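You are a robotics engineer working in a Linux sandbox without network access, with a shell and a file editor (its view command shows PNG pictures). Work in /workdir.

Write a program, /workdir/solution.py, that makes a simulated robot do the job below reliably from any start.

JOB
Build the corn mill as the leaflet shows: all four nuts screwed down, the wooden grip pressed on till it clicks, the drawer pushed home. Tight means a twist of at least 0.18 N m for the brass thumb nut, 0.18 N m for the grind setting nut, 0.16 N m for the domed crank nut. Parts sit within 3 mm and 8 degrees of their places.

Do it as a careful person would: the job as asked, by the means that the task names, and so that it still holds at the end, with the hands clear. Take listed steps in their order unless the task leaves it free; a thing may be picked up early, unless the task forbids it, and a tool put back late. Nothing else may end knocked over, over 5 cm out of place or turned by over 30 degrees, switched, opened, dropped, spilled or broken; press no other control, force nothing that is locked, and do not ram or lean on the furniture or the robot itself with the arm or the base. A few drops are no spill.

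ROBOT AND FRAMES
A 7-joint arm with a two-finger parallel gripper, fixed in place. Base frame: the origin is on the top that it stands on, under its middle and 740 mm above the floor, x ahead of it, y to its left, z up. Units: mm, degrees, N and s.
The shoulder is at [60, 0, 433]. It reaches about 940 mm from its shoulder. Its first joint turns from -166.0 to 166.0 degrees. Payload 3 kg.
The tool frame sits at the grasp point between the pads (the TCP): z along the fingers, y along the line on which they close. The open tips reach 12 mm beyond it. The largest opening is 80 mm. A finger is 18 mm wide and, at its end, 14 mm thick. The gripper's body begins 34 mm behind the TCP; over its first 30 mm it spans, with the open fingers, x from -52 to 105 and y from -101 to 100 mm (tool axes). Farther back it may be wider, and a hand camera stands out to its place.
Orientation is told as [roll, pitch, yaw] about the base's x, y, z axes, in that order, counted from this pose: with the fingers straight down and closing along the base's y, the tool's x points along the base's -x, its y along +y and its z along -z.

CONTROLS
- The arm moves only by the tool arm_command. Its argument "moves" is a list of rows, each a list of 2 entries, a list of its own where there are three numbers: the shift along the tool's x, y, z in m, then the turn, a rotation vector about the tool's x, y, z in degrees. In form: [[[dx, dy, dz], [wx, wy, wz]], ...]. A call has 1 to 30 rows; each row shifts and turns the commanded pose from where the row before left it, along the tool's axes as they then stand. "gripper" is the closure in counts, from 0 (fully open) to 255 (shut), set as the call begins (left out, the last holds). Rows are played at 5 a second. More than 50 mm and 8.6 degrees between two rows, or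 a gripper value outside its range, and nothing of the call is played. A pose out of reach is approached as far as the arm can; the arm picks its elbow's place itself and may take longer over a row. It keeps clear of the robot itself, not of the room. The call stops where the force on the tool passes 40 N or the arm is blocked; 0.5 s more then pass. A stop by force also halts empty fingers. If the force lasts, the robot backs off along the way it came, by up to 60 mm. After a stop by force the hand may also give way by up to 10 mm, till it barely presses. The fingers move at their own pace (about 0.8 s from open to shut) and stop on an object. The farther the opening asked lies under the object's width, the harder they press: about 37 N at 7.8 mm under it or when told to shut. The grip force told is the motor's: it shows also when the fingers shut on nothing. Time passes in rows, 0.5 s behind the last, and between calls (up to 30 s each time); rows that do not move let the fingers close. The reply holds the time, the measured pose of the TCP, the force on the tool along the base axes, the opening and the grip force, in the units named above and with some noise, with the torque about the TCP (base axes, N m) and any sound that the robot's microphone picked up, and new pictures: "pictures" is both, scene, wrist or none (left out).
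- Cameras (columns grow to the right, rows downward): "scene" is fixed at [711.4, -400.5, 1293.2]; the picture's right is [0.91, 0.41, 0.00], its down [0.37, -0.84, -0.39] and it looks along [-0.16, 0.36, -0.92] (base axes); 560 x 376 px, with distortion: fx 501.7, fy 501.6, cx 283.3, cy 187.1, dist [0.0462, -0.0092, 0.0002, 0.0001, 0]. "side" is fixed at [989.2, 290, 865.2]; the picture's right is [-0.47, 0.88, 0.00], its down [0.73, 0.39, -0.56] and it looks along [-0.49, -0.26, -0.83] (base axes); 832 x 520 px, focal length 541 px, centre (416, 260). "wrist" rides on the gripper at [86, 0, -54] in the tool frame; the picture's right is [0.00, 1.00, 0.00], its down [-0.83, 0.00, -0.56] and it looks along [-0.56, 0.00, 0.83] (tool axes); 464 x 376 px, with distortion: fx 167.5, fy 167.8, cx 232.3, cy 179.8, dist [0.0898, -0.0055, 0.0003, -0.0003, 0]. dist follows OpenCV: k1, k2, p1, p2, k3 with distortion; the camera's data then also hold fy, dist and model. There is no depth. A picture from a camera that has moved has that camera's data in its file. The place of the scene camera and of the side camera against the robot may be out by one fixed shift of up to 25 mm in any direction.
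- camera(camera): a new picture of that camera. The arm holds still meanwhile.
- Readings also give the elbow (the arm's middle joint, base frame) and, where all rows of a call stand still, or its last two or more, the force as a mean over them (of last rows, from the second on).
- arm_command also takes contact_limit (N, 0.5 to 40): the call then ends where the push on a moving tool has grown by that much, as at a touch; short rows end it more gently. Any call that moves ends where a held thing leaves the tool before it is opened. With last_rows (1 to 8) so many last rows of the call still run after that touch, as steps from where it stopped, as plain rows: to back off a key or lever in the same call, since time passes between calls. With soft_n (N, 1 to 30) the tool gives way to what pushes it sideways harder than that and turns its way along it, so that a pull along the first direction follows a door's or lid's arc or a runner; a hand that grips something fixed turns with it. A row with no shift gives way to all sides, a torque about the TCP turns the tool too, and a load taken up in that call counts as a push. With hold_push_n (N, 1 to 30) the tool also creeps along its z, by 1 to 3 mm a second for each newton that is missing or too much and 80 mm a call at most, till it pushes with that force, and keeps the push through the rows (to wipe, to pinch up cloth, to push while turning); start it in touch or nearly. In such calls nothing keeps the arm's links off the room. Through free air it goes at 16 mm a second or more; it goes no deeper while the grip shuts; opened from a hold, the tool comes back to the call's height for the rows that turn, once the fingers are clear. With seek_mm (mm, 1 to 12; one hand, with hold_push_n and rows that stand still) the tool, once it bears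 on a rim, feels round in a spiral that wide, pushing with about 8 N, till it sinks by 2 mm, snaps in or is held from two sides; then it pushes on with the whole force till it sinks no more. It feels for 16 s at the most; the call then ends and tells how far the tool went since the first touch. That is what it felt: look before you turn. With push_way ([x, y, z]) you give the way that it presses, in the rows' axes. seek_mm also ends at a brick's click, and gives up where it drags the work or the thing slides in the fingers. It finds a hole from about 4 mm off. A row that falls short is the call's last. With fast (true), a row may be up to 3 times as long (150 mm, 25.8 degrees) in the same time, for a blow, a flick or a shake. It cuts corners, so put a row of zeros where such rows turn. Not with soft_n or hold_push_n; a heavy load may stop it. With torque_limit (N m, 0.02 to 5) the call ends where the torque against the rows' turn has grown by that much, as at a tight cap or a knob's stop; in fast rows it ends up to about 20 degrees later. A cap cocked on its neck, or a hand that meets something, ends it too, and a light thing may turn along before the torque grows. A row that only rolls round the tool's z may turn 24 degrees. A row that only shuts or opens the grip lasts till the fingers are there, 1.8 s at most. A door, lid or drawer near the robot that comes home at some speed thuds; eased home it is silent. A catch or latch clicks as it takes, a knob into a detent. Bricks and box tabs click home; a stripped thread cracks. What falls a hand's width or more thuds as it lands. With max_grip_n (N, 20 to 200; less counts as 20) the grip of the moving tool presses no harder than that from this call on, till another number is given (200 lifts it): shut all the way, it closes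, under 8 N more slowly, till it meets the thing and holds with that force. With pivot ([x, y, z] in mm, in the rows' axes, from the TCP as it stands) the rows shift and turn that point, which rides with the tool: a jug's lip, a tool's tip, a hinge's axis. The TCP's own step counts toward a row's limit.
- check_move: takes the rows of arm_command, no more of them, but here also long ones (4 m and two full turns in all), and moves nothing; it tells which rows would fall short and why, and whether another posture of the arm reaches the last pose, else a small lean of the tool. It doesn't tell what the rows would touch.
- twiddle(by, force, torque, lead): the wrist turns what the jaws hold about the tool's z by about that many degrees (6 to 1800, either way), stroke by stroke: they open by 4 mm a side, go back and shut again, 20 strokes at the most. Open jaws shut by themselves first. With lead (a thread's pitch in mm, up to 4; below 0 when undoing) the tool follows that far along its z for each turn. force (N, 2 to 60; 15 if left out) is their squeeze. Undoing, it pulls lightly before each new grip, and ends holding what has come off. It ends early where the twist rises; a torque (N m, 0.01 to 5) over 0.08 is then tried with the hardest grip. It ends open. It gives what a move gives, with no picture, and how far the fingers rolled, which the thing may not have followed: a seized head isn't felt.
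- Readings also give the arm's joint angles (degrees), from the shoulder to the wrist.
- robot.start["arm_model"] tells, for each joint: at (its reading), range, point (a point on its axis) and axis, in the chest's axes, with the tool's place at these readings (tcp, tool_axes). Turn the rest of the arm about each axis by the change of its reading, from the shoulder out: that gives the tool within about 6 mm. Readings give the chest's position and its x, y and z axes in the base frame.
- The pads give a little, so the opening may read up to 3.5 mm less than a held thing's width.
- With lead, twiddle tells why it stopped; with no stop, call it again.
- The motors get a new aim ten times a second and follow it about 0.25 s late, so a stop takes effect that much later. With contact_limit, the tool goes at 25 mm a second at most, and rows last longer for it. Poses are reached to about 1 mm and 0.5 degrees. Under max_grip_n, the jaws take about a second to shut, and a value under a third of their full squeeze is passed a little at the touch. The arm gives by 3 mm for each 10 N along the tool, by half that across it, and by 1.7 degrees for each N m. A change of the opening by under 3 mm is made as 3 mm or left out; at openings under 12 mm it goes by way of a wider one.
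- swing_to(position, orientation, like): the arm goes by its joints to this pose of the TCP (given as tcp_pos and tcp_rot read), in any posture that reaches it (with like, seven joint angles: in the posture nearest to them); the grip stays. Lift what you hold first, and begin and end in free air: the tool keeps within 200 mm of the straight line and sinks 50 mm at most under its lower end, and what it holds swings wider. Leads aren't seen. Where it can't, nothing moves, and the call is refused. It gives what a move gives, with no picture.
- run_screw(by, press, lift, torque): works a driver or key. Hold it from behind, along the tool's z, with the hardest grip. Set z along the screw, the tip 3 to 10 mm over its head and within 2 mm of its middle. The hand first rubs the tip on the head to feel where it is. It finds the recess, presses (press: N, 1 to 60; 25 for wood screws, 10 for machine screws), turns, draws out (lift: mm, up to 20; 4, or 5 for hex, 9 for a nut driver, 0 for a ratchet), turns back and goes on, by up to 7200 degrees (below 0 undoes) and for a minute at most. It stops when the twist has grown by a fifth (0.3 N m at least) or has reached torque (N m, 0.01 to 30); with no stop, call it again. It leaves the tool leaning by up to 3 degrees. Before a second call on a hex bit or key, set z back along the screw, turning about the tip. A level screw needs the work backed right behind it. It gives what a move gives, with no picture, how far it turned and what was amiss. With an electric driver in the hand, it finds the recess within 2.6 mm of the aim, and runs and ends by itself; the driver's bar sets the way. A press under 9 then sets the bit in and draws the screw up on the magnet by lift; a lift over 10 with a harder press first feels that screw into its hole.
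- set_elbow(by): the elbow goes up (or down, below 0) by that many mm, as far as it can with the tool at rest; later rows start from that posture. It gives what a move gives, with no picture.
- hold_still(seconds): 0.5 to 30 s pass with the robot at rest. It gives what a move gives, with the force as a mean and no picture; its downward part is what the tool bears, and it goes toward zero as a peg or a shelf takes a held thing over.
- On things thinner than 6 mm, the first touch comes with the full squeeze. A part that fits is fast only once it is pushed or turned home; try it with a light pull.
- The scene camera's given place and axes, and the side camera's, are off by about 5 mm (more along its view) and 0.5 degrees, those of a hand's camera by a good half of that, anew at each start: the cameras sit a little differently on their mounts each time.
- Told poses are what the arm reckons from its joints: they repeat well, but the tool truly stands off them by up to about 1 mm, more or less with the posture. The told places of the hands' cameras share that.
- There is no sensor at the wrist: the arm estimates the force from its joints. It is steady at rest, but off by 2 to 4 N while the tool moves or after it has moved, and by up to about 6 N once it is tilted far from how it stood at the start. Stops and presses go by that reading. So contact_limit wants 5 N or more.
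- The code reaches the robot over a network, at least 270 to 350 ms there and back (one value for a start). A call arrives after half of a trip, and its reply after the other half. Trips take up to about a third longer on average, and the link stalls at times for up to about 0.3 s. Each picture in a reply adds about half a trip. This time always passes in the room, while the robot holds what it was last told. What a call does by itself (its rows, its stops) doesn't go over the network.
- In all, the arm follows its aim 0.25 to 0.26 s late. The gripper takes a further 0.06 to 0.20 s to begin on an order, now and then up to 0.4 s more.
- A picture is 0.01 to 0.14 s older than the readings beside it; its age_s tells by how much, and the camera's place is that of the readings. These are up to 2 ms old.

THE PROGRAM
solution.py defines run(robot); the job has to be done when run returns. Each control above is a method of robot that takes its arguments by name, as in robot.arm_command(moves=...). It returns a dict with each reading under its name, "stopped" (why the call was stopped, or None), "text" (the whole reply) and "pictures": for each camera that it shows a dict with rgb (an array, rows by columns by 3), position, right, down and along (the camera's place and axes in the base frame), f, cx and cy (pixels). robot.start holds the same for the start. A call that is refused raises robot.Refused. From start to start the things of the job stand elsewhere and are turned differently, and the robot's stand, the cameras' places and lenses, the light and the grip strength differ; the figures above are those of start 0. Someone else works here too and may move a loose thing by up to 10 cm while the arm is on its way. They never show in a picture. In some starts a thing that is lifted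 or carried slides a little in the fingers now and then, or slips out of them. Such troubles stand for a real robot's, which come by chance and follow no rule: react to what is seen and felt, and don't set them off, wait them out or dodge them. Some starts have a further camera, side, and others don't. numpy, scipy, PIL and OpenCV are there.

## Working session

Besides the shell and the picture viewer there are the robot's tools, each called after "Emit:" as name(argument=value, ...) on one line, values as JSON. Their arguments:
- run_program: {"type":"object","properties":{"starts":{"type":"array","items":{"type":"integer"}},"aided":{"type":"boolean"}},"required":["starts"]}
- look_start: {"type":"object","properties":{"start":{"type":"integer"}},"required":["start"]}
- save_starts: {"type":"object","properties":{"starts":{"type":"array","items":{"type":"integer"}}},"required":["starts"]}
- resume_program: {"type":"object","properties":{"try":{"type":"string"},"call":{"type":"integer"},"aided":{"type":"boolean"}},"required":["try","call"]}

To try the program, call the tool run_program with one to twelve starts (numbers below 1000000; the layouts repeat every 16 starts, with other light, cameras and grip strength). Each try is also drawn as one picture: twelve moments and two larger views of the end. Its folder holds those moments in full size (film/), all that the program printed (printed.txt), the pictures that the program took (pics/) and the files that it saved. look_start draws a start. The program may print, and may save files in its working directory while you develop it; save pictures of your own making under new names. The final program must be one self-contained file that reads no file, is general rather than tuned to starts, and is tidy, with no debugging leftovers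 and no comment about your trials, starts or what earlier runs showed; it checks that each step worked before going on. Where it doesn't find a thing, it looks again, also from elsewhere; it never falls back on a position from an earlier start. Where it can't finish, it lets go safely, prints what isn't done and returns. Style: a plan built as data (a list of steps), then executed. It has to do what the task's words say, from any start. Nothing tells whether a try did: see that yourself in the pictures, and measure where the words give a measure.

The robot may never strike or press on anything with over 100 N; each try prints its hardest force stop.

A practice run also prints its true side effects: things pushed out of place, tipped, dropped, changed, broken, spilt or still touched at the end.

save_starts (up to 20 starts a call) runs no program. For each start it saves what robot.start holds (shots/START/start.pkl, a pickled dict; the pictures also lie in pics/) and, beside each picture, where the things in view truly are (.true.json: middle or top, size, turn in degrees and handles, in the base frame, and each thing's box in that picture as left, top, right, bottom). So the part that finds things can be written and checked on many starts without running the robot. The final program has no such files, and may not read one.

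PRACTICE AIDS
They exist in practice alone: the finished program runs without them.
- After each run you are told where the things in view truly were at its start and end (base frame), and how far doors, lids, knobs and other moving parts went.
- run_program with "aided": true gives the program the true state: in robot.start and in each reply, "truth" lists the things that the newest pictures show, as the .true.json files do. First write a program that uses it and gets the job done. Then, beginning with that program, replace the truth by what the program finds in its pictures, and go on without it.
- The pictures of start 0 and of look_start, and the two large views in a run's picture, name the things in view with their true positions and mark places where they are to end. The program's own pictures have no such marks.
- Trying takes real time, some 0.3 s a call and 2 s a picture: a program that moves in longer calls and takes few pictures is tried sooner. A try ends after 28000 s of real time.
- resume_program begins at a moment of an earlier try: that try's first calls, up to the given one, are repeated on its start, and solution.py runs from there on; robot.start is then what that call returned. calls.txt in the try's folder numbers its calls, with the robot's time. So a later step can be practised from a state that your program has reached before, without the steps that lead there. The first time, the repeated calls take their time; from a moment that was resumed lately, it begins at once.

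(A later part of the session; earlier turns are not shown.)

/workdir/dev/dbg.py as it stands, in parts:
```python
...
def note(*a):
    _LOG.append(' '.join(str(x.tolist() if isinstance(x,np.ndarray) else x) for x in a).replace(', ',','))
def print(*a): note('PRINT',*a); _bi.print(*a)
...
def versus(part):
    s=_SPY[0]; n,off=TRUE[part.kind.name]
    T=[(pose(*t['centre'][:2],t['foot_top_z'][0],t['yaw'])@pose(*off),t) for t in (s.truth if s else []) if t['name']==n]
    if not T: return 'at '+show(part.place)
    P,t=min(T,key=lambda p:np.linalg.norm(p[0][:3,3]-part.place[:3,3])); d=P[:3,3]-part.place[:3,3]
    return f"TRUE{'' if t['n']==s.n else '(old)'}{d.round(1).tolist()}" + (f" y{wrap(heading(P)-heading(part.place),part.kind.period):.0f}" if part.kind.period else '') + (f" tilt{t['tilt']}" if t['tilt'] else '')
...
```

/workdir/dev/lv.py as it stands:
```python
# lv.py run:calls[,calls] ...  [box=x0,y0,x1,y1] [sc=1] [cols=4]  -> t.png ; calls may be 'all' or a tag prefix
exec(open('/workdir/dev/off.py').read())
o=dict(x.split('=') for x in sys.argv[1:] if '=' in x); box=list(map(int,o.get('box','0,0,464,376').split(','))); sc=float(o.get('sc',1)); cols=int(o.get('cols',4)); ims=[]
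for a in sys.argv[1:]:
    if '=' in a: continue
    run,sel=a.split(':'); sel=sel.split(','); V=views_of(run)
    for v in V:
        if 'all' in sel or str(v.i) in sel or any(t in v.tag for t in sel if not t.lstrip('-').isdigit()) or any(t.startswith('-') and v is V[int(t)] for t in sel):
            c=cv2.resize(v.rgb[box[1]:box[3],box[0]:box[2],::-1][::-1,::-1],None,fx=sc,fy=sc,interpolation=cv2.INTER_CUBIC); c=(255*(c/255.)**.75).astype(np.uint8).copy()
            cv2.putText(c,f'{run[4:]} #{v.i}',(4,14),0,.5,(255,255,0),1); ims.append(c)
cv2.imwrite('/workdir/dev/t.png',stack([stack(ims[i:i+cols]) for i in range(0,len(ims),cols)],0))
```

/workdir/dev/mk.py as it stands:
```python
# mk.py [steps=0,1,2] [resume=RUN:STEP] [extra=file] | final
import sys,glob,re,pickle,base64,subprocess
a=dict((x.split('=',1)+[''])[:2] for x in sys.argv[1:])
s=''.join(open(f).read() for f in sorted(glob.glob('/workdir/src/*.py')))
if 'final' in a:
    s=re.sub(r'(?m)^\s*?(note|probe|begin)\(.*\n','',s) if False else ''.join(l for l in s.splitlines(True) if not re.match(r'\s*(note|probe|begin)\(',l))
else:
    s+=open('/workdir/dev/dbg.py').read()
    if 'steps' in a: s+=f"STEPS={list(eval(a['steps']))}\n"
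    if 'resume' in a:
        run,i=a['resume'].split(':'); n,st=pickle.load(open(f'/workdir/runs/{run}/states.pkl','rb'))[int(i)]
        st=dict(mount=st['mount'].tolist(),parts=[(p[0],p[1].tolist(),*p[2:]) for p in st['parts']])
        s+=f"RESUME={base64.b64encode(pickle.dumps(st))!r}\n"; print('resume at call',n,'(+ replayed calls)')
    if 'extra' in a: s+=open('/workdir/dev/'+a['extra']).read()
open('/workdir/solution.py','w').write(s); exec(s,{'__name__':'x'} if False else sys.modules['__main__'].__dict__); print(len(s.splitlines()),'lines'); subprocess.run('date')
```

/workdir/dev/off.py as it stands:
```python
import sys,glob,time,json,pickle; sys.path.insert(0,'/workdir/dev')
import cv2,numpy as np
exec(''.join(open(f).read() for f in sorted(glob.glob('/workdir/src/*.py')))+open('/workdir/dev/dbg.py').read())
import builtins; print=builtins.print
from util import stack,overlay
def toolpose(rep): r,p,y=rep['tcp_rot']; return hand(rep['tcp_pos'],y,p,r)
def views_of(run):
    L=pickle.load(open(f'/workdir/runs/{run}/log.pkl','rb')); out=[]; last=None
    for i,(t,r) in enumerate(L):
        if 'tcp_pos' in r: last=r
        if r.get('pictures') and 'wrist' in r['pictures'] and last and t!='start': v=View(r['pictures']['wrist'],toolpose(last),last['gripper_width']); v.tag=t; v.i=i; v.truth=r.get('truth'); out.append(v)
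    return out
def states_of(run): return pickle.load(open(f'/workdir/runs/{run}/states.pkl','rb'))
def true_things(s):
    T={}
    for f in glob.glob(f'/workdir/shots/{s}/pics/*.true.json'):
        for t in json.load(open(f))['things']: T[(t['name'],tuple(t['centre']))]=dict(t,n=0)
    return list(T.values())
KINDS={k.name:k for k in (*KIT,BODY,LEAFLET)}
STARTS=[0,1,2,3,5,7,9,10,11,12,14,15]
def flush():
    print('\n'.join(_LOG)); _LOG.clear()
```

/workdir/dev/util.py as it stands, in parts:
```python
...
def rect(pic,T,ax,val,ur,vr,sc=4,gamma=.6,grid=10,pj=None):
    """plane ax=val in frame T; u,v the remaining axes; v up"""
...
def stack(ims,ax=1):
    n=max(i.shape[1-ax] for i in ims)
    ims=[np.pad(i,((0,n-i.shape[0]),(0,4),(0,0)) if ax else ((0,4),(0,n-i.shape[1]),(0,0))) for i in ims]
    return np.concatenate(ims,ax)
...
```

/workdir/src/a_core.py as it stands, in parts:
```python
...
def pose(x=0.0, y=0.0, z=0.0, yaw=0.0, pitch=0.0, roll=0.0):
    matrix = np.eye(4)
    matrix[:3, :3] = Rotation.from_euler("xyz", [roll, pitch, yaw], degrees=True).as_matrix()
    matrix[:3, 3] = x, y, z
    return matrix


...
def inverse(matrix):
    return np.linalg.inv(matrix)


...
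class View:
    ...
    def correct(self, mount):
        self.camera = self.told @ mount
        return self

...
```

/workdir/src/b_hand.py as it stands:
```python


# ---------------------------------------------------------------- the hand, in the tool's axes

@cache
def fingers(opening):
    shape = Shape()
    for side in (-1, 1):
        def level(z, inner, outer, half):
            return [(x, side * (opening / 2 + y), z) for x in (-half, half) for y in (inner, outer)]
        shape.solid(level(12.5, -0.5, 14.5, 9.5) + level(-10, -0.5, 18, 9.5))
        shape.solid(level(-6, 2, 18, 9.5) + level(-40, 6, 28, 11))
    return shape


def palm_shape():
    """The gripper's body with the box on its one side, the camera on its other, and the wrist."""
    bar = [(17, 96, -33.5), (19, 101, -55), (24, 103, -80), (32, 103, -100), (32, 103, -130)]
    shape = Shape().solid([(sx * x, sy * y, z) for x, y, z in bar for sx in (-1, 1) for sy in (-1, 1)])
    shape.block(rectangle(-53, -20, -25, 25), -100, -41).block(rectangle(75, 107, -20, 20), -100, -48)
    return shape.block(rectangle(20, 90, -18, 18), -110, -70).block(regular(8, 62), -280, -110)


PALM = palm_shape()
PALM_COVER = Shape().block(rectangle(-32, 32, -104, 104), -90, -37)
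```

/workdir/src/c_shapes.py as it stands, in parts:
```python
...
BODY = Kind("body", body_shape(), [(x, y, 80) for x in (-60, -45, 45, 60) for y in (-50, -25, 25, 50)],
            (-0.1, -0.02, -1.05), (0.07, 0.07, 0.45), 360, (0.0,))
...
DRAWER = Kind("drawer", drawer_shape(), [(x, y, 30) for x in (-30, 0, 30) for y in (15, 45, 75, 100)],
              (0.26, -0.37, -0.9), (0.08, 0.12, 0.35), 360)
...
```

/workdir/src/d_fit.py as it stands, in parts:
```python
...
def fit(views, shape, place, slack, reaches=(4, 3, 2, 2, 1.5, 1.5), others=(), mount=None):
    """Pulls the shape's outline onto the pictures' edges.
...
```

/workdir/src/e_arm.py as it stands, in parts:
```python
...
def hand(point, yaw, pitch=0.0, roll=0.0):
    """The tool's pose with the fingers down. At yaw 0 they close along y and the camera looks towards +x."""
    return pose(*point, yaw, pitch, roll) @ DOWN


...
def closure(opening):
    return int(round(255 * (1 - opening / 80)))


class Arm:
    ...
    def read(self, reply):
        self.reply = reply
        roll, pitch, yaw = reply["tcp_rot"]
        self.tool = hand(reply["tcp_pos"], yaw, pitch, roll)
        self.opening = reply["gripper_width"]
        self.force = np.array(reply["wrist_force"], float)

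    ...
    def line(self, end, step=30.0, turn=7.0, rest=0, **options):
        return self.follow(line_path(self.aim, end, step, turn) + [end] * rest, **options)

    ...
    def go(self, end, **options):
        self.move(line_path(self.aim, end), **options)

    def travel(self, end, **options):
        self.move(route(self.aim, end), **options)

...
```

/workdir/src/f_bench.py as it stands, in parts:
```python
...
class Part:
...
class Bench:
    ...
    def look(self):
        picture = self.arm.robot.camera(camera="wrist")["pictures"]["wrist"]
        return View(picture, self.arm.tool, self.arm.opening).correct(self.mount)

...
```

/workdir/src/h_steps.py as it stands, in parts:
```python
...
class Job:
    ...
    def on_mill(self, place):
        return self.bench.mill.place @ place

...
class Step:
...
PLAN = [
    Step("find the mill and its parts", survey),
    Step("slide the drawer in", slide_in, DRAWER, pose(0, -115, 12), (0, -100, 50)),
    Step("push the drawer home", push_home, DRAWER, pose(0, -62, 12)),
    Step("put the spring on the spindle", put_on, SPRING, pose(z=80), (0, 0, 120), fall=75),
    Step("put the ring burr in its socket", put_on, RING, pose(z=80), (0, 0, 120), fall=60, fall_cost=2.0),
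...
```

```bash
cd /workdir/runs && for s in 0 1 2 15; do echo "--- $s"; sed -n '/== 1/,$p' 013_start$s/log.txt | grep -E "^(==|hold|sight|held|in hand|bring|pushed|slid|lower|seek|seat|     > [^e])" | cut -c1-150; done; sed -n '/== 3/,/Traceb/p' 013_start0/log.txt | cut -c1-220
```

```text
--- 0
== 1 slide the drawer in cpu15
hold 17 14 [735.0,5.0,47.0,-92.0,-0.0,-0.0] 0
sight drawer 0.72 0.59 [0.0,-0.2,0.0,0.0,0.0,0.2] TRUE[0.3,0.3,0.0] y0
held [0.0,-1.0,1.2,0.0,0.1,0.1]
bring 5 0.0 [406.0,-1.0,50.0,-74.0,-0.0,0.0]
sight mill 0.75 [-0.1,0.5,0.0,0.0,0.0,0.5] TRUE[0.1,0.1,0.0] y-0
in hand 0.64 [-0.0,0.3,0.3,0.1,0.3,-0.1] TRUE[0.5,0.5,-0.2] y-0 TRUE[0.4,0.7,-0.6] y-0
sight mill 0.93 [-0.4,0.2,0.0,0.0,0.0,0.2] TRUE[-0.4,0.2,0.0] y-0
in hand 0.64 [0.2,-0.1,-0.1,0.1,-0.1,-0.2] TRUE[-0.3,1.0,-0.8] y0 TRUE[-0.1,0.9,-0.7] y0
slid [-0.2,-115.4,12.0] yaw -0.2 lean 0.2
== 2 push the drawer home cpu16
     > stopped in row 29: the force on the tool changed by as much as was asked; the commanded pose now lies on the row's line,as far along as the too
pushed [-0.1,-84.1,52.7,-122.0,122.4,9.9]
sight mill 0.78 [0.9,-0.3,0.0,0.0,0.0,-0.7] TRUE[0.5,0.1,0.0] y0
seat drawer 0.46 [0.7,-0.3,0.6,0.1,0.1,-0.0] TRUE[0.3,3.9,0.0] y0
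== 3 put the spring on the spindle cpu16
hold 7 13 [656.0,-1.0,22.0,-29.0,0.0,0.0] 0.0
sight spring 0.6 0.57 [0.9,-1.4,0.0,0.0,0.0,0.0] TRUE[-385.0,8.2,0.0]
--- 1
== 1 slide the drawer in cpu16
hold 17 33 [819.0,3.0,47.0,-93.0,-1.0,-20.0] -20
sight drawer 0.59 0.58 [0.8,-0.1,0.0,0.0,0.0,0.1] TRUE[0.6,-0.3,0.0] y-0
held [0.0,-1.0,-0.5,-0.0,-0.2,0.4]
bring 4 0.0 [485.0,-1.0,51.0,-78.0,0.0,-0.0]
sight mill 0.71 [-1.3,0.9,0.0,0.0,0.0,-0.4] TRUE[-1.4,-0.0,0.0] y0
in hand 0.59 [-0.1,-0.9,0.3,-1.1,0.8,-0.0] TRUE[0.7,0.9,-1.4] y-1 tilt1 TRUE[0.7,0.1,-1.6] y-1 tilt1
sight mill 0.89 [0.5,-0.8,0.0,0.0,0.0,0.7] TRUE[-0.7,-0.7,0.0] y-0
in hand 0.57 [0.1,0.2,0.5,-0.0,0.0,0.0] TRUE[0.4,-0.4,-1.1] y-0 tilt1 TRUE[0.5,-0.2,-1.6] y-0 tilt1
slid [0.4,-115.2,12.4] yaw -0.3 lean 0.3
== 2 push the drawer home cpu16
     > stopped in row 28: the force on the tool changed by as much as was asked; the commanded pose now lies on the row's line,as far along as the too
pushed [0.7,-83.9,52.9,-121.9,122.3,10.3]
sight mill 0.63 [1.2,0.8,0.0,0.0,0.0,-0.9] TRUE[0.3,0.2,0.0] y1
seat drawer 0.37 [0.2,0.1,2.2,0.0,-0.0,0.1] TRUE[-0.9,3.8,0.0] y1
== 3 put the spring on the spindle cpu16
hold 34 11 [356.0,1.0,22.0,29.0,0.0,0.0] 0.0
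sight spring 0.67 0.66 [-1.1,0.0,0.0,0.0,0.0,0.0] TRUE[0.3,-0.2,0.0]
held [-0.0,-0.0,0.8,0.4,0.1,0.1]
bring 8 67.0 [552.0,-10.0,160.0,50.0,-0.0,-0.0]
sight mill 0.53 [-0.0,-1.0,0.0,0.0,0.0,0.4] TRUE[0.4,-0.8,0.0] y0
in hand 0.57 [-0.4,0.4,0.4,-1.2,0.5,-0.0] TRUE[-0.3,0.5,0.3] tilt1 TRUE[0.2,0.2,-0.1] tilt1
lower [0.2,-0.1,65.8,-0.2,-0.2,-0.1]
sight mill 0.57 [-0.3,0.2,0.0,0.0,0.0,0.0] TRUE[0.1,-0.6,0.0] y0
seat spring 0.63 [0.3,0.1,1.9,-0.1,0.4,0.0] TRUE[-0.9,0.3,0.0]
== 4 put the ring burr in its socket cpu19
hold 34 102 [735.0,3.0,32.0,88.0,-42.0,2.0] 0.0
sight ring burr 0.62 0.25 [-0.6,-1.1,0.0,0.0,0.0,2.2] TRUE[0.4,0.1,0.0] y-3
--- 2
== 1 slide the drawer in cpu15
hold 17 13 [739.0,-51.0,47.0,-78.0,0.0,0.0] 0
sight drawer 0.68 0.57 [1.0,0.4,0.0,0.0,0.0,0.2] TRUE[1.0,0.3,0.0] y0
held [0.0,0.1,0.9,0.2,0.3,0.1]
bring 4 0.0 [437.0,-64.0,50.0,-68.0,0.0,0.0]
sight mill 0.91 [0.1,1.1,0.0,0.0,0.0,0.4] TRUE[1.3,0.1,0.0] y-1
in hand 0.56 [-0.1,0.5,-0.1,0.1,-0.0,0.1] TRUE[1.3,-0.5,-1.3] y-0 TRUE[1.6,-0.1,-1.2] y-0
sight mill 0.93 [-0.2,0.5,0.0,0.0,0.0,0.1] TRUE[1.5,0.6,0.0] y-1
in hand 0.5 [-0.4,-0.2,-0.4,0.0,0.0,-0.2] TRUE[2.1,0.7,-1.3] y-0 TRUE[1.6,0.8,-0.9] y-0
slid [0.5,-115.3,12.8] yaw -0.1 lean 0.0
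== 2 push the drawer home cpu16
     > stopped in row 29: the force on the tool changed by as much as was asked; the commanded pose now lies on the row's line,as far along as the too
pushed [0.1,-84.8,53.9,-122.1,122.4,10.5]
sight mill 0.73 [0.7,-1.0,0.0,0.0,0.0,-0.8] TRUE[1.4,-0.6,0.0] y0
seat drawer 0.65 [-0.6,-0.3,-1.8,0.3,-0.1,0.1] TRUE[3.0,3.1,0.0] y0
== 3 put the spring on the spindle cpu16
hold 38 12 [303.0,-64.0,22.0,34.0,0.0,0.0] 0.0
sight spring 0.54 0.36 [0.7,0.7,0.0,0.0,0.0,0.0] TRUE[-0.8,-1.4,0.0]
held [0.5,-0.3,0.5,0.3,-0.2,-0.2]
bring 8 67.0 [515.0,-72.0,160.0,30.0,-0.0,-0.0]
sight mill 0.62 [-0.3,0.0,0.0,0.0,0.0,0.3] TRUE[1.2,-0.5,0.0] y-0
in hand 0.68 [0.1,-0.8,-0.2,0.2,-0.2,0.0] TRUE[0.8,0.3,0.6] TRUE[0.9,1.1,0.8]
lower [0.4,0.1,69.0,-0.3,0.1,0.4]
     > the tool went since the first touch: [0.3,-1.9,0.0]
     > stopped in row 3: it sank and bears again,or is held from two sides; the commanded pose is now the measured one
seek [0.8,-1.8,63.8,-0.2,0.2,0.3]
sight mill 0.61 [-0.2,-0.1,0.0,0.0,0.0,-0.0] TRUE[1.0,-0.3,0.0] y-0
seat spring 0.72 [0.4,-0.1,3.3,0.1,0.6,-0.0] TRUE[0.3,-0.6,0.0]
== 4 put the ring burr in its socket cpu19
hold 36 100 [657.0,-53.0,32.0,163.0,-12.0,-40.0] 0.0
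sight ring burr 0.03 0.02 [0.8,0.2,0.0,0.0,0.0,0.1] TRUE[52.6,-72.6,0.0] y-6
--- 15
== 1 slide the drawer in cpu16
hold 17 27 [799.0,-5.0,47.0,-88.0,0.0,-14.0] -14
sight drawer 0.58 0.57 [0.8,0.9,0.0,0.0,0.0,0.3] TRUE[0.9,-0.1,0.0] y-1
held [0.0,1.2,0.2,-0.1,0.1,-0.4]
bring 3 0.0 [480.0,-15.0,51.0,-70.0,-0.0,0.0]
sight mill 0.53 [-1.8,-0.4,0.0,0.0,0.0,0.2] TRUE[-1.5,-1.0,0.0] y-0
in hand 0.57 [0.4,-2.3,1.1,-0.3,-0.1,0.7] TRUE[-0.1,1.7,-0.4] y0 tilt1 TRUE[0.4,-0.5,-1.5] y-0 tilt1
sight mill 0.57 [0.5,0.3,0.0,0.0,0.0,0.3] TRUE[-1.1,-0.6,0.0] y-1
in hand 0.5 [0.0,0.0,0.3,-0.0,0.0,-0.4] TRUE[0.2,-0.3,-2.0] y-0 tilt1 TRUE[0.3,-0.3,-2.3] y-0 tilt1
slid [0.2,-115.1,12.3] yaw -0.2 lean 0.2
== 2 push the drawer home cpu17
     > stopped in row 28: the force on the tool changed by as much as was asked; the commanded pose now lies on the row's line,as far along as the too
pushed [-0.9,-84.1,53.3,-122.4,121.9,10.5]
sight mill 0.51 [1.4,1.7,0.0,0.0,0.0,-0.6] TRUE[0.1,1.2,0.0] y0
seat drawer 0.31 [-0.4,-0.1,1.1,0.2,-1.2,0.6] TRUE[-0.8,4.7,0.0] y0
== 3 put the spring on the spindle cpu17
hold 48 11 [342.0,-12.0,22.0,42.0,0.0,0.0] 0.0
sight spring 0.77 0.69 [-0.7,-1.2,0.0,0.0,0.0,0.0] TRUE[0.7,1.6,0.0]
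held [-0.3,-0.2,0.1,0.3,0.1,0.2]
bring 9 67.0 [557.0,-23.0,161.0,57.0,-0.0,-0.0]
sight mill 0.48 [0.1,-1.4,0.0,0.0,0.0,-0.1] TRUE[0.4,-0.2,0.0] y0
in hand 0.55 [-0.3,1.2,-0.9,-2.1,0.2,0.0] TRUE[0.8,0.5,0.5] tilt1 TRUE[1.2,-0.6,1.4] tilt1
lower [-0.5,0.0,66.9,-0.4,0.0,-0.3]
sight mill 0.5 [-0.0,0.1,0.0,0.0,0.0,-0.0] TRUE[0.4,-0.1,0.0] y0
seat spring 0.58 [-0.4,0.5,0.1,-0.5,-0.5,-0.0] TRUE[-0.1,0.8,0.0]
== 4 put the ring burr in its socket cpu20
hold 38 101 [715.0,-5.0,32.0,153.0,-19.0,-37.0] 0.0
sight ring burr 0.6 0.25 [1.0,0.5,0.0,0.0,0.0,0.5] TRUE[-1.0,-0.7,0.0] y-1
held [-0.5,0.3,-0.1,-0.0,0.2,0.2]
bring 53 4.3 [557.0,-23.0,108.0,117.0,-37.0,-19.0]
sight mill 0.59 [0.1,0.6,0.0,0.0,0.0,-0.9] TRUE[0.4,0.4,0.0] y1
in hand 0.63 [-1.7,1.2,-3.8,0.7,0.8,-1.1] TRUE[-0.8,0.3,0.2] y-1 TRUE[-0.8,-1.8,4.0] y0
     > stopped in row 28: the force on the tool changed by as much as was asked; the commanded pose now lies on the row's line,as far along as the too
lower [2.2,-1.3,11.3,-0.2,-0.2,-0.1]
     > the tool went since the first touch: [0.1,2.7,-8.3]
     > stopped in row 3: it sank and bears again,or is held from two sides; the commanded pose is now the measured one
seek [-0.2,0.3,2.9,-0.0,0.2,0.3]
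sight mill 0.5 [-0.3,-0.2,0.0,0.0,0.0,0.6] TRUE[0.1,0.2,0.0] y0
seat ring burr 0.59 [0.2,0.2,-5.1,-0.2,0.2,-0.3] TRUE[-0.3,0.2,0.0] y-1
== 5 put the cone burr on the spindle cpu22
hold 48 6 [376.0,-29.0,60.0,59.0,0.0,0.0] 0.0
sight cone burr 0.65 0.52 [-0.9,-0.1,0.0,0.0,0.0,0.0] TRUE[0.2,0.6,0.0]
held [-0.6,-0.3,0.6,-0.1,0.0,-0.0]
bring 3 13.0 [557.0,-22.0,160.0,57.0,0.0,0.0]
sight mill 0.48 [0.4,-0.6,0.0,0.0,0.0,0.4] TRUE[0.6,-0.3,0.0] y0
in hand 0.68 [0.6,-0.1,-0.8,-0.2,0.2,-0.0] TRUE[1.0,0.3,0.1] TRUE[0.3,0.4,0.9]
     > stopped in row 15: the force on the tool changed by as much as was asked; the commanded pose now lies on the row's line,as far along as the too
lower [-0.0,-0.4,16.7,-0.0,-0.1,0.2]
     > the tool went since the first touch: [-0.6,-1.3,0.0]
     > stopped in row 3: it sank and bears again,or is held from two sides; the commanded pose is now the measured one
seek [-0.6,-1.4,11.0,-0.1,-0.4,0.1]
sight mill 0.49 [0.1,0.1,0.0,0.0,0.0,-0.1] TRUE[0.7,-0.2,0.0] y0
seat cone burr 0.4 [0.3,-0.0,2.7,-0.8,0.1,-0.0] TRUE[0.2,-0.2,0.0]
== 6 put the hopper on its studs cpu25
hold 24 13 [763.0,-15.0,57.0,72.0,0.0,0.0] 0.0
sight hopper 0.67 0.6 [0.9,1.1,0.0,0.0,0.0,-0.1] TRUE[0.3,0.9,0.0] y-0
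held [-0.2,-0.3,0.8,0.0,0.1,-0.1]
bring 3 14.0 [512.0,-22.0,160.0,87.0,0.0,0.0]
sight mill 0.53 [-0.5,-0.5,0.0,0.0,0.0,0.2] TRUE[0.2,-0.7,0.0] y-0
in hand 0.67 [1.4,0.4,-0.3,-0.3,-0.2,-1.1] TRUE[-0.9,-0.3,-1.0] y-1 TRUE[0.5,0.2,-0.7] y0
lower [0.1,0.3,13.8,0.1,-0.0,-0.2]
sight mill 0.5 [0.9,0.5,0.0,0.0,0.0,-0.1] TRUE[1.1,-0.2,0.0] y0
seat hopper 0.66 [-0.7,-0.1,0.1,0.0,-0.1,-0.1] TRUE[0.7,0.8,0.0] y0
== 3 put the spring on the spindle cpu16
#42 check_move 
     > every row is in reach
hold 7 13 [656.0,-1.0,22.0,-29.0,0.0,0.0] 0.0
#43 arm19 gripper=0 t106 p[715.9,-14.7,93.5] r[-0.1,-0.4,-30.1] F[-1.1,1.1,-0.5] M-0.03 w79.7 g0.0 j7 20 ez577
#44 camera camera=wrist
sight spring 0.6 0.57 [0.9,-1.4,0.0,0.0,0.0,0.0] TRUE[-385.0,8.2,0.0]
#45 arm2 gripper=159 t108 p[716.7,-15.9,68.8] r[0.2,-0.5,-30.1] F[-0.2,0.9,-0.7] M0.07 w30.4 g0.1 j7 20 ez560
#46 arm13 contact_limit=8 t112 p[717.0,-16.6,22.9] r[0.2,-0.5,-30.1] F[-0.2,0.0,-0.1] M0.08 w30.4 g0.1 j7 20 ez525
#47 arm1 gripper=255 t113 p[717.0,-16.5,22.9] r[0.2,-0.5,-30.1] F[-0.3,0.1,-0.1] M0.08 w23.0 g36.8 j7 20 ez525
Traceback (most recent call last):
```

```bash
cd /workdir/dev && python3 lv.py 013_start0:spring 013_start1:-2 013_start2:-2 013_start15:drawer,ring,hopper cols=4
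```

```text
(no output)
```

View /workdir/dev/t.png

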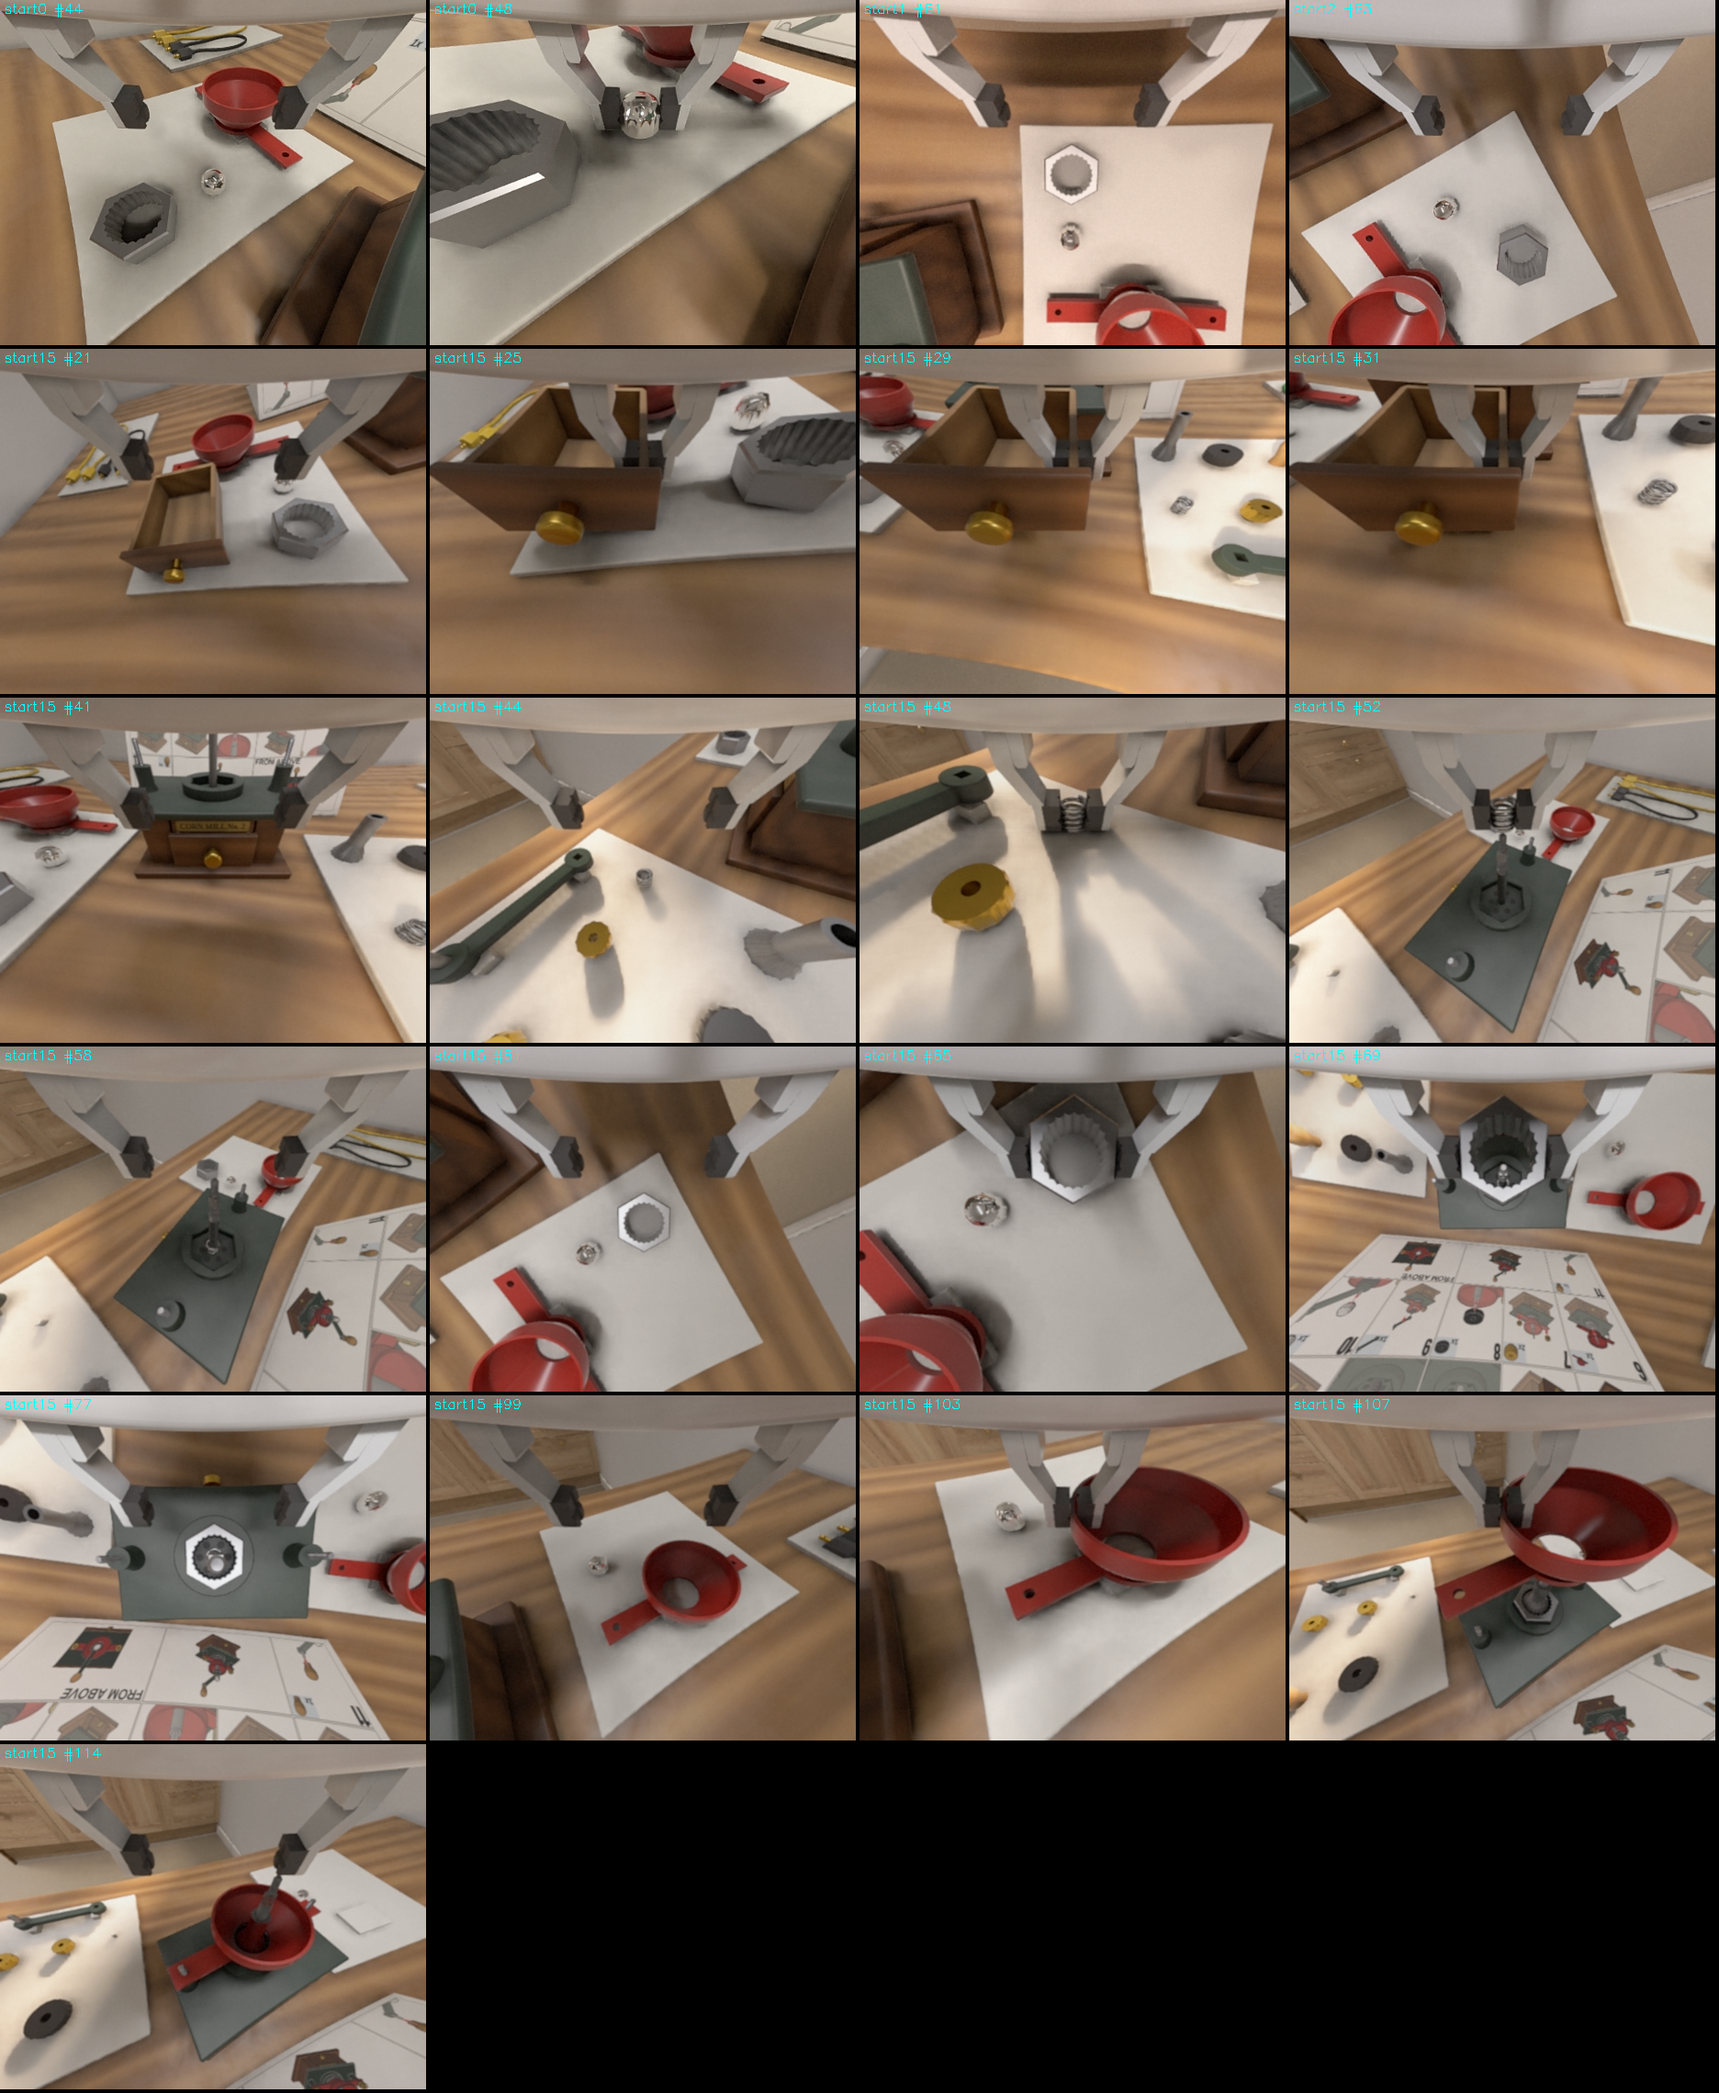

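```bash
cd /workdir && cat > dev/x1.py <<'EOF'
def xpush(job, step):
    arm=job.arm
    def tool_at(y,z=54): return job.on_mill(hand((0,y,z),90,-10))
    arm.travel(tool_at(-160,110),gripper=closure(40)); arm.go(tool_at(-160)); arm.line(tool_at(-76),3,contact_limit=6)
    y0=(inverse(job.bench.mill.place)@arm.tool)[1,3]
    for k in range(1,12):
        ok=arm.line(tool_at(y0+k),1,rest=3); job.bench.arm.robot.camera(camera='scene'); job.bench.look()
        note('X',k,(inverse(job.bench.mill.place)@arm.tool)[:3,3].round(1),(arm.force@job.bench.mill.place[:3,:3]).round(1),versus(job.bench.mill),versus(Part(DRAWER,job.on_mill(step.seat))))
        if not ok or np.linalg.norm(arm.force)>32: break
    arm.go(tool_at(-115)); arm.go(tool_at(-130,110)); job.bench.look()
    arm.travel(job.on_mill(hand((0,-110,130),0-10))); job.bench.look()
_FULL[2]=PLAN[2]=Step('xpush',xpush,DRAWER,pose(0,-62,12))
EOF
python3 dev/mk.py steps='[0,1,2]' extra=x1.py
```

```text
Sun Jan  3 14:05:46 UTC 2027
1235 lines
```

Emit:
run_program(starts=[5,7], aided=true)

```text
start 5: the program ran to its end; ended at 140 s after 78 calls; force stops 0; side effects: none; picture: runs/014_start5/film.png
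truly, at the start (base frame, mm): corn mill body middle [574.0, -125.0, 96.0], turned -177.0 degrees; meal drawer middle [907.0, 13.0, 31.0], turned -177.0 degrees; burr spring middle [412.0, -17.0, 16.0], turned 180.0 degrees; ring burr middle [781.0, 30.0, 20.0], turned -177.0 degrees; cone burr middle [412.0, -132.0, 35.0], turned 180.0 degrees; mill hopper middle [859.0, -121.0, 35.0], turned -177.0 degrees; mill crank middle [339.0, 49.0, 32.0], turned 180.0 degrees; brass thumb nut middle [342.0, -16.0, 16.0], turned 180.0 degrees; brass thumb nut middle [272.0, -16.0, 16.0], turned 180.0 degrees; grind setting nut middle [342.0, -121.0, 16.0], turned 180.0 degrees; domed crank nut middle [785.0, -40.0, 19.0], turned -177.0 degrees; wooden crank grip middle [272.0, -121.0, 27.0], turned 180.0 degrees; mill crank board middle [342.0, -51.0, 9.0], turned 180.0 degrees; corn mill leaflet middle [549.0, -349.0, 133.0], turned 180.0 degrees
truly, at the end (base frame, mm): corn mill body middle [574.0, -128.0, 96.0], turned -177.0 degrees; meal drawer middle [573.0, -112.0, 35.0], turned -177.0 degrees; burr spring middle [412.0, -17.0, 16.0], turned 180.0 degrees; ring burr middle [781.0, 30.0, 20.0], turned -177.0 degrees; cone burr middle [412.0, -132.0, 35.0], turned 180.0 degrees; mill hopper middle [859.0, -121.0, 35.0], turned -177.0 degrees; mill crank middle [339.0, 49.0, 32.0], turned 180.0 degrees; brass thumb nut middle [342.0, -16.0, 16.0], turned 180.0 degrees; brass thumb nut middle [272.0, -16.0, 16.0], turned 180.0 degrees; grind setting nut middle [342.0, -121.0, 16.0], turned 180.0 degrees; domed crank nut middle [785.0, -40.0, 19.0], turned -177.0 degrees; wooden crank grip middle [272.0, -121.0, 27.0], turned 180.0 degrees; mill crank board middle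 [342.0, -51.0, 9.0], turned 180.0 degrees; corn mill leaflet middle [549.0, -349.0, 133.0], turned 180.0 degrees; mill hopper board middle [856.0, -52.0, 7.0], turned -177.0 degrees

start 7: the program ran to its end; ended at 139 s after 78 calls; force stops 0; side effects: none; picture: runs/014_start7/film.png
truly, at the start (base frame, mm): corn mill body middle [589.0, -146.0, 96.0], turned -178.0 degrees; meal drawer middle [918.0, -19.0, 31.0], turned 176.0 degrees; burr spring middle [412.0, -26.0, 16.0], turned 179.0 degrees; ring burr middle [795.0, 13.0, 20.0], turned 176.0 degrees; cone burr middle [410.0, -140.0, 35.0], turned 179.0 degrees; mill hopper middle [854.0, -146.0, 35.0], turned 176.0 degrees; mill crank middle [340.0, 41.0, 32.0], turned 179.0 degrees; brass thumb nut middle [342.0, -24.0, 16.0], turned 179.0 degrees; brass thumb nut middle [272.0, -22.0, 16.0], turned 179.0 degrees; grind setting nut middle [340.0, -129.0, 16.0], turned 179.0 degrees; domed crank nut middle [790.0, -57.0, 19.0], turned 176.0 degrees; wooden crank grip middle [270.0, -127.0, 27.0], turned 179.0 degrees; corn mill leaflet middle [631.0, -376.0, 133.0], turned -178.0 degrees; mill crank board middle [342.0, -59.0, 9.0], turned 179.0 degrees; green hose plug middle [131.0, -180.0, 16.0], turned -77.0 degrees; green hose middle [110.0, -318.0, 12.0]
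truly, at the end (base frame, mm): corn mill body middle [589.0, -149.0, 96.0], turned -178.0 degrees; meal drawer middle [588.0, -132.0, 35.0], turned -178.0 degrees; burr spring middle [412.0, -26.0, 16.0], turned 179.0 degrees; ring burr middle [795.0, 13.0, 20.0], turned 176.0 degrees; cone burr middle [410.0, -140.0, 35.0], turned 179.0 degrees; mill hopper middle [854.0, -146.0, 35.0], turned 176.0 degrees; mill crank middle [340.0, 41.0, 32.0], turned 179.0 degrees; brass thumb nut middle [342.0, -24.0, 16.0], turned 179.0 degrees; brass thumb nut middle [272.0, -22.0, 16.0], turned 179.0 degrees; grind setting nut middle [340.0, -129.0, 16.0], turned 179.0 degrees; domed crank nut middle [790.0, -57.0, 19.0], turned 176.0 degrees; wooden crank grip middle [270.0, -127.0, 27.0], turned 179.0 degrees; mill crank board middle [342.0, -59.0, 9.0], turned 179.0 degrees; corn mill leaflet middle [631.0, -376.0, 133.0], turned -178.0 degrees; mill hopper board middle [859.0, -76.0, 7.0], turned 176.0 degrees
```

```bash
cd /workdir/runs && for s in 5 7; do echo "--- $s"; sed -n '/== 1/,$p' 014_start$s/log.txt | grep -E "^(X|slid|     > [^e])" | cut -c1-150; done; cd ../dev; python3 lv.py 014_start5:-1,-2,-3 sc=1.3
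```

```text
--- 5
slid [-0.6,-114.6,12.2] yaw -0.3 lean 0.2
     > stopped in row 27: the force on the tool changed by as much as was asked; the commanded pose now lies on the row's line,as far along as the too
X 1 [-0.5,-84.8,53.8] [3.5,-3.1,-0.4] TRUE[-0.5,0.2,0.0] y-1 TRUE[-0.1,3.7,0.0] y-1
X 2 [-0.4,-84.7,53.8] [3.4,-4.9,-0.4] TRUE[-0.5,0.2,0.0] y-1 TRUE[-0.1,3.7,0.0] y-1
X 3 [0.1,-84.8,53.7] [3.2,-7.0,-0.3] TRUE[-0.5,0.2,0.0] y-1 TRUE[-0.1,3.7,0.0] y-1
X 4 [-0.2,-84.7,53.8] [3.2,-8.3,-0.5] TRUE[-0.5,0.2,0.0] y-1 TRUE[-0.1,3.7,0.0] y-1
X 5 [-0.8,-84.7,53.9] [2.7,-11.1,-0.6] TRUE[-0.5,0.2,0.0] y-1 TRUE[-0.1,3.7,0.0] y-1
X 6 [-1.1,-84.7,54.0] [2.7,-13.3,-0.6] TRUE[-0.5,0.2,0.0] y-1 TRUE[-0.1,3.7,0.0] y-1
X 7 [-0.8,-84.6,54.2] [2.5,-15.3,-0.6] TRUE[-0.5,0.2,0.0] y-1 TRUE[-0.1,3.7,0.0] y-1
X 8 [-0.9,-84.5,54.4] [2.4,-18.1,-0.6] TRUE[-0.5,0.2,0.0] y-1 TRUE[-0.1,3.7,0.0] y-1
X 9 [-0.8,-83.2,53.9] [2.5,-16.7,0.3] TRUE[-0.5,-1.8,0.0] y-1 TRUE[-0.1,1.7,0.0] y-1
X 10 [-1.0,-83.2,54.0] [2.6,-17.6,0.3] TRUE[-0.5,-1.8,0.0] y-1 TRUE[-0.1,1.7,0.0] y-1
X 11 [-1.0,-81.1,54.1] [2.7,-17.4,0.1] TRUE[-0.5,-2.8,0.0] y-1 TRUE[-0.1,0.7,0.0] y-1
--- 7
slid [-0.0,-115.0,12.4] yaw -0.1 lean 0.2
     > stopped in row 27: the force on the tool changed by as much as was asked; the commanded pose now lies on the row's line,as far along as the too
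X 1 [-0.4,-84.4,54.2] [-0.2,-3.6,-0.2] TRUE[0.1,0.2,0.0] y-0 TRUE[-0.0,3.7,0.0] y-0
X 2 [0.2,-84.3,54.0] [-0.3,-6.2,-0.6] TRUE[0.1,0.2,0.0] y-0 TRUE[-0.0,3.7,0.0] y-0
X 3 [0.5,-84.3,54.2] [-0.6,-7.9,-0.8] TRUE[0.1,0.2,0.0] y-0 TRUE[-0.0,3.7,0.0] y-0
X 4 [0.4,-84.2,54.4] [-0.5,-9.9,-0.4] TRUE[0.1,0.2,0.0] y-0 TRUE[-0.0,3.7,0.0] y-0
X 5 [0.3,-84.1,53.7] [-0.4,-11.5,0.0] TRUE[0.1,0.2,0.0] y-0 TRUE[-0.0,3.7,0.0] y-0
X 6 [0.1,-84.1,54.4] [-0.3,-13.4,0.0] TRUE[0.1,0.2,0.0] y-0 TRUE[-0.0,3.7,0.0] y-0
X 7 [-0.3,-84.2,54.9] [0.2,-15.8,-0.3] TRUE[0.1,0.2,0.0] y-0 TRUE[-0.0,3.7,0.0] y-0
X 8 [-0.4,-84.1,53.9] [0.3,-18.0,-0.3] TRUE[0.1,0.2,0.0] y-0 TRUE[-0.0,3.7,0.0] y-0
X 9 [-0.6,-83.3,54.0] [0.5,-18.1,0.0] TRUE[0.1,-0.8,0.0] y-0 TRUE[-0.0,2.7,0.0] y-0
X 10 [-0.7,-83.1,54.1] [0.4,-20.2,-0.2] TRUE[0.1,-0.8,0.0] y-0 TRUE[-0.0,2.7,0.0] y-0
X 11 [-0.7,-81.3,54.2] [1.3,-18.4,0.5] TRUE[0.1,-2.8,0.0] y-0 TRUE[-0.0,1.7,0.0] y-0
```

View /workdir/dev/t.png

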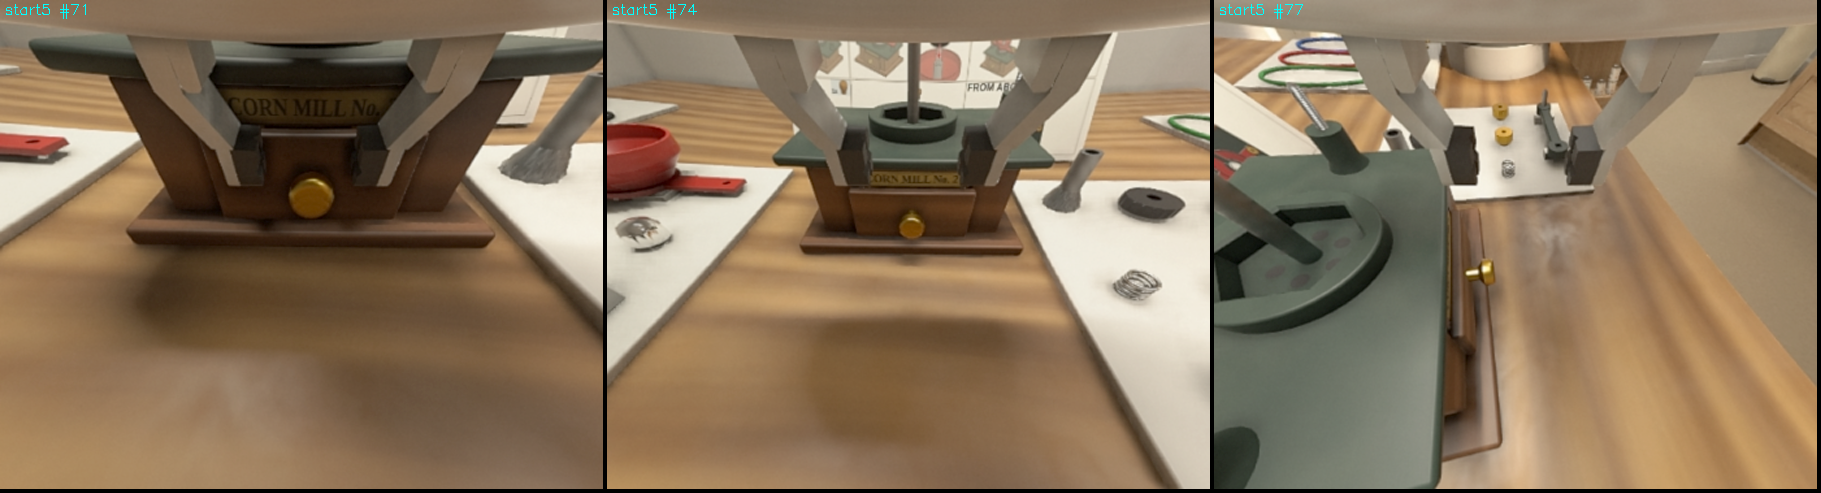

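```bash
cd /workdir/dev && cat > t8.py <<'EOF'
exec(open('/workdir/dev/off.py').read())
from util import rect
ims=[]
for run in ('014_start5','014_start7'):
    st=states_of(run)[2][1]; B=st['parts'][0][1]; v=views_of(run)[-1].correct(st['mount'])
    B,q,_=fit([v],BODY.shape,B@pose(0,3),(2,2,0,0,0,1)); print(q)
    for z in (12,57): ims.append(rect({'rgb':v.rgb},B,2,z,(-110,70),(-110,-40),5,.55,10,v.project))
cv2.imwrite('t.png',stack([stack(ims[:2]),stack(ims[2:])],0))
EOF
python3 t8.py
```

```text
0.5558760762214661
0.5586974620819092
```

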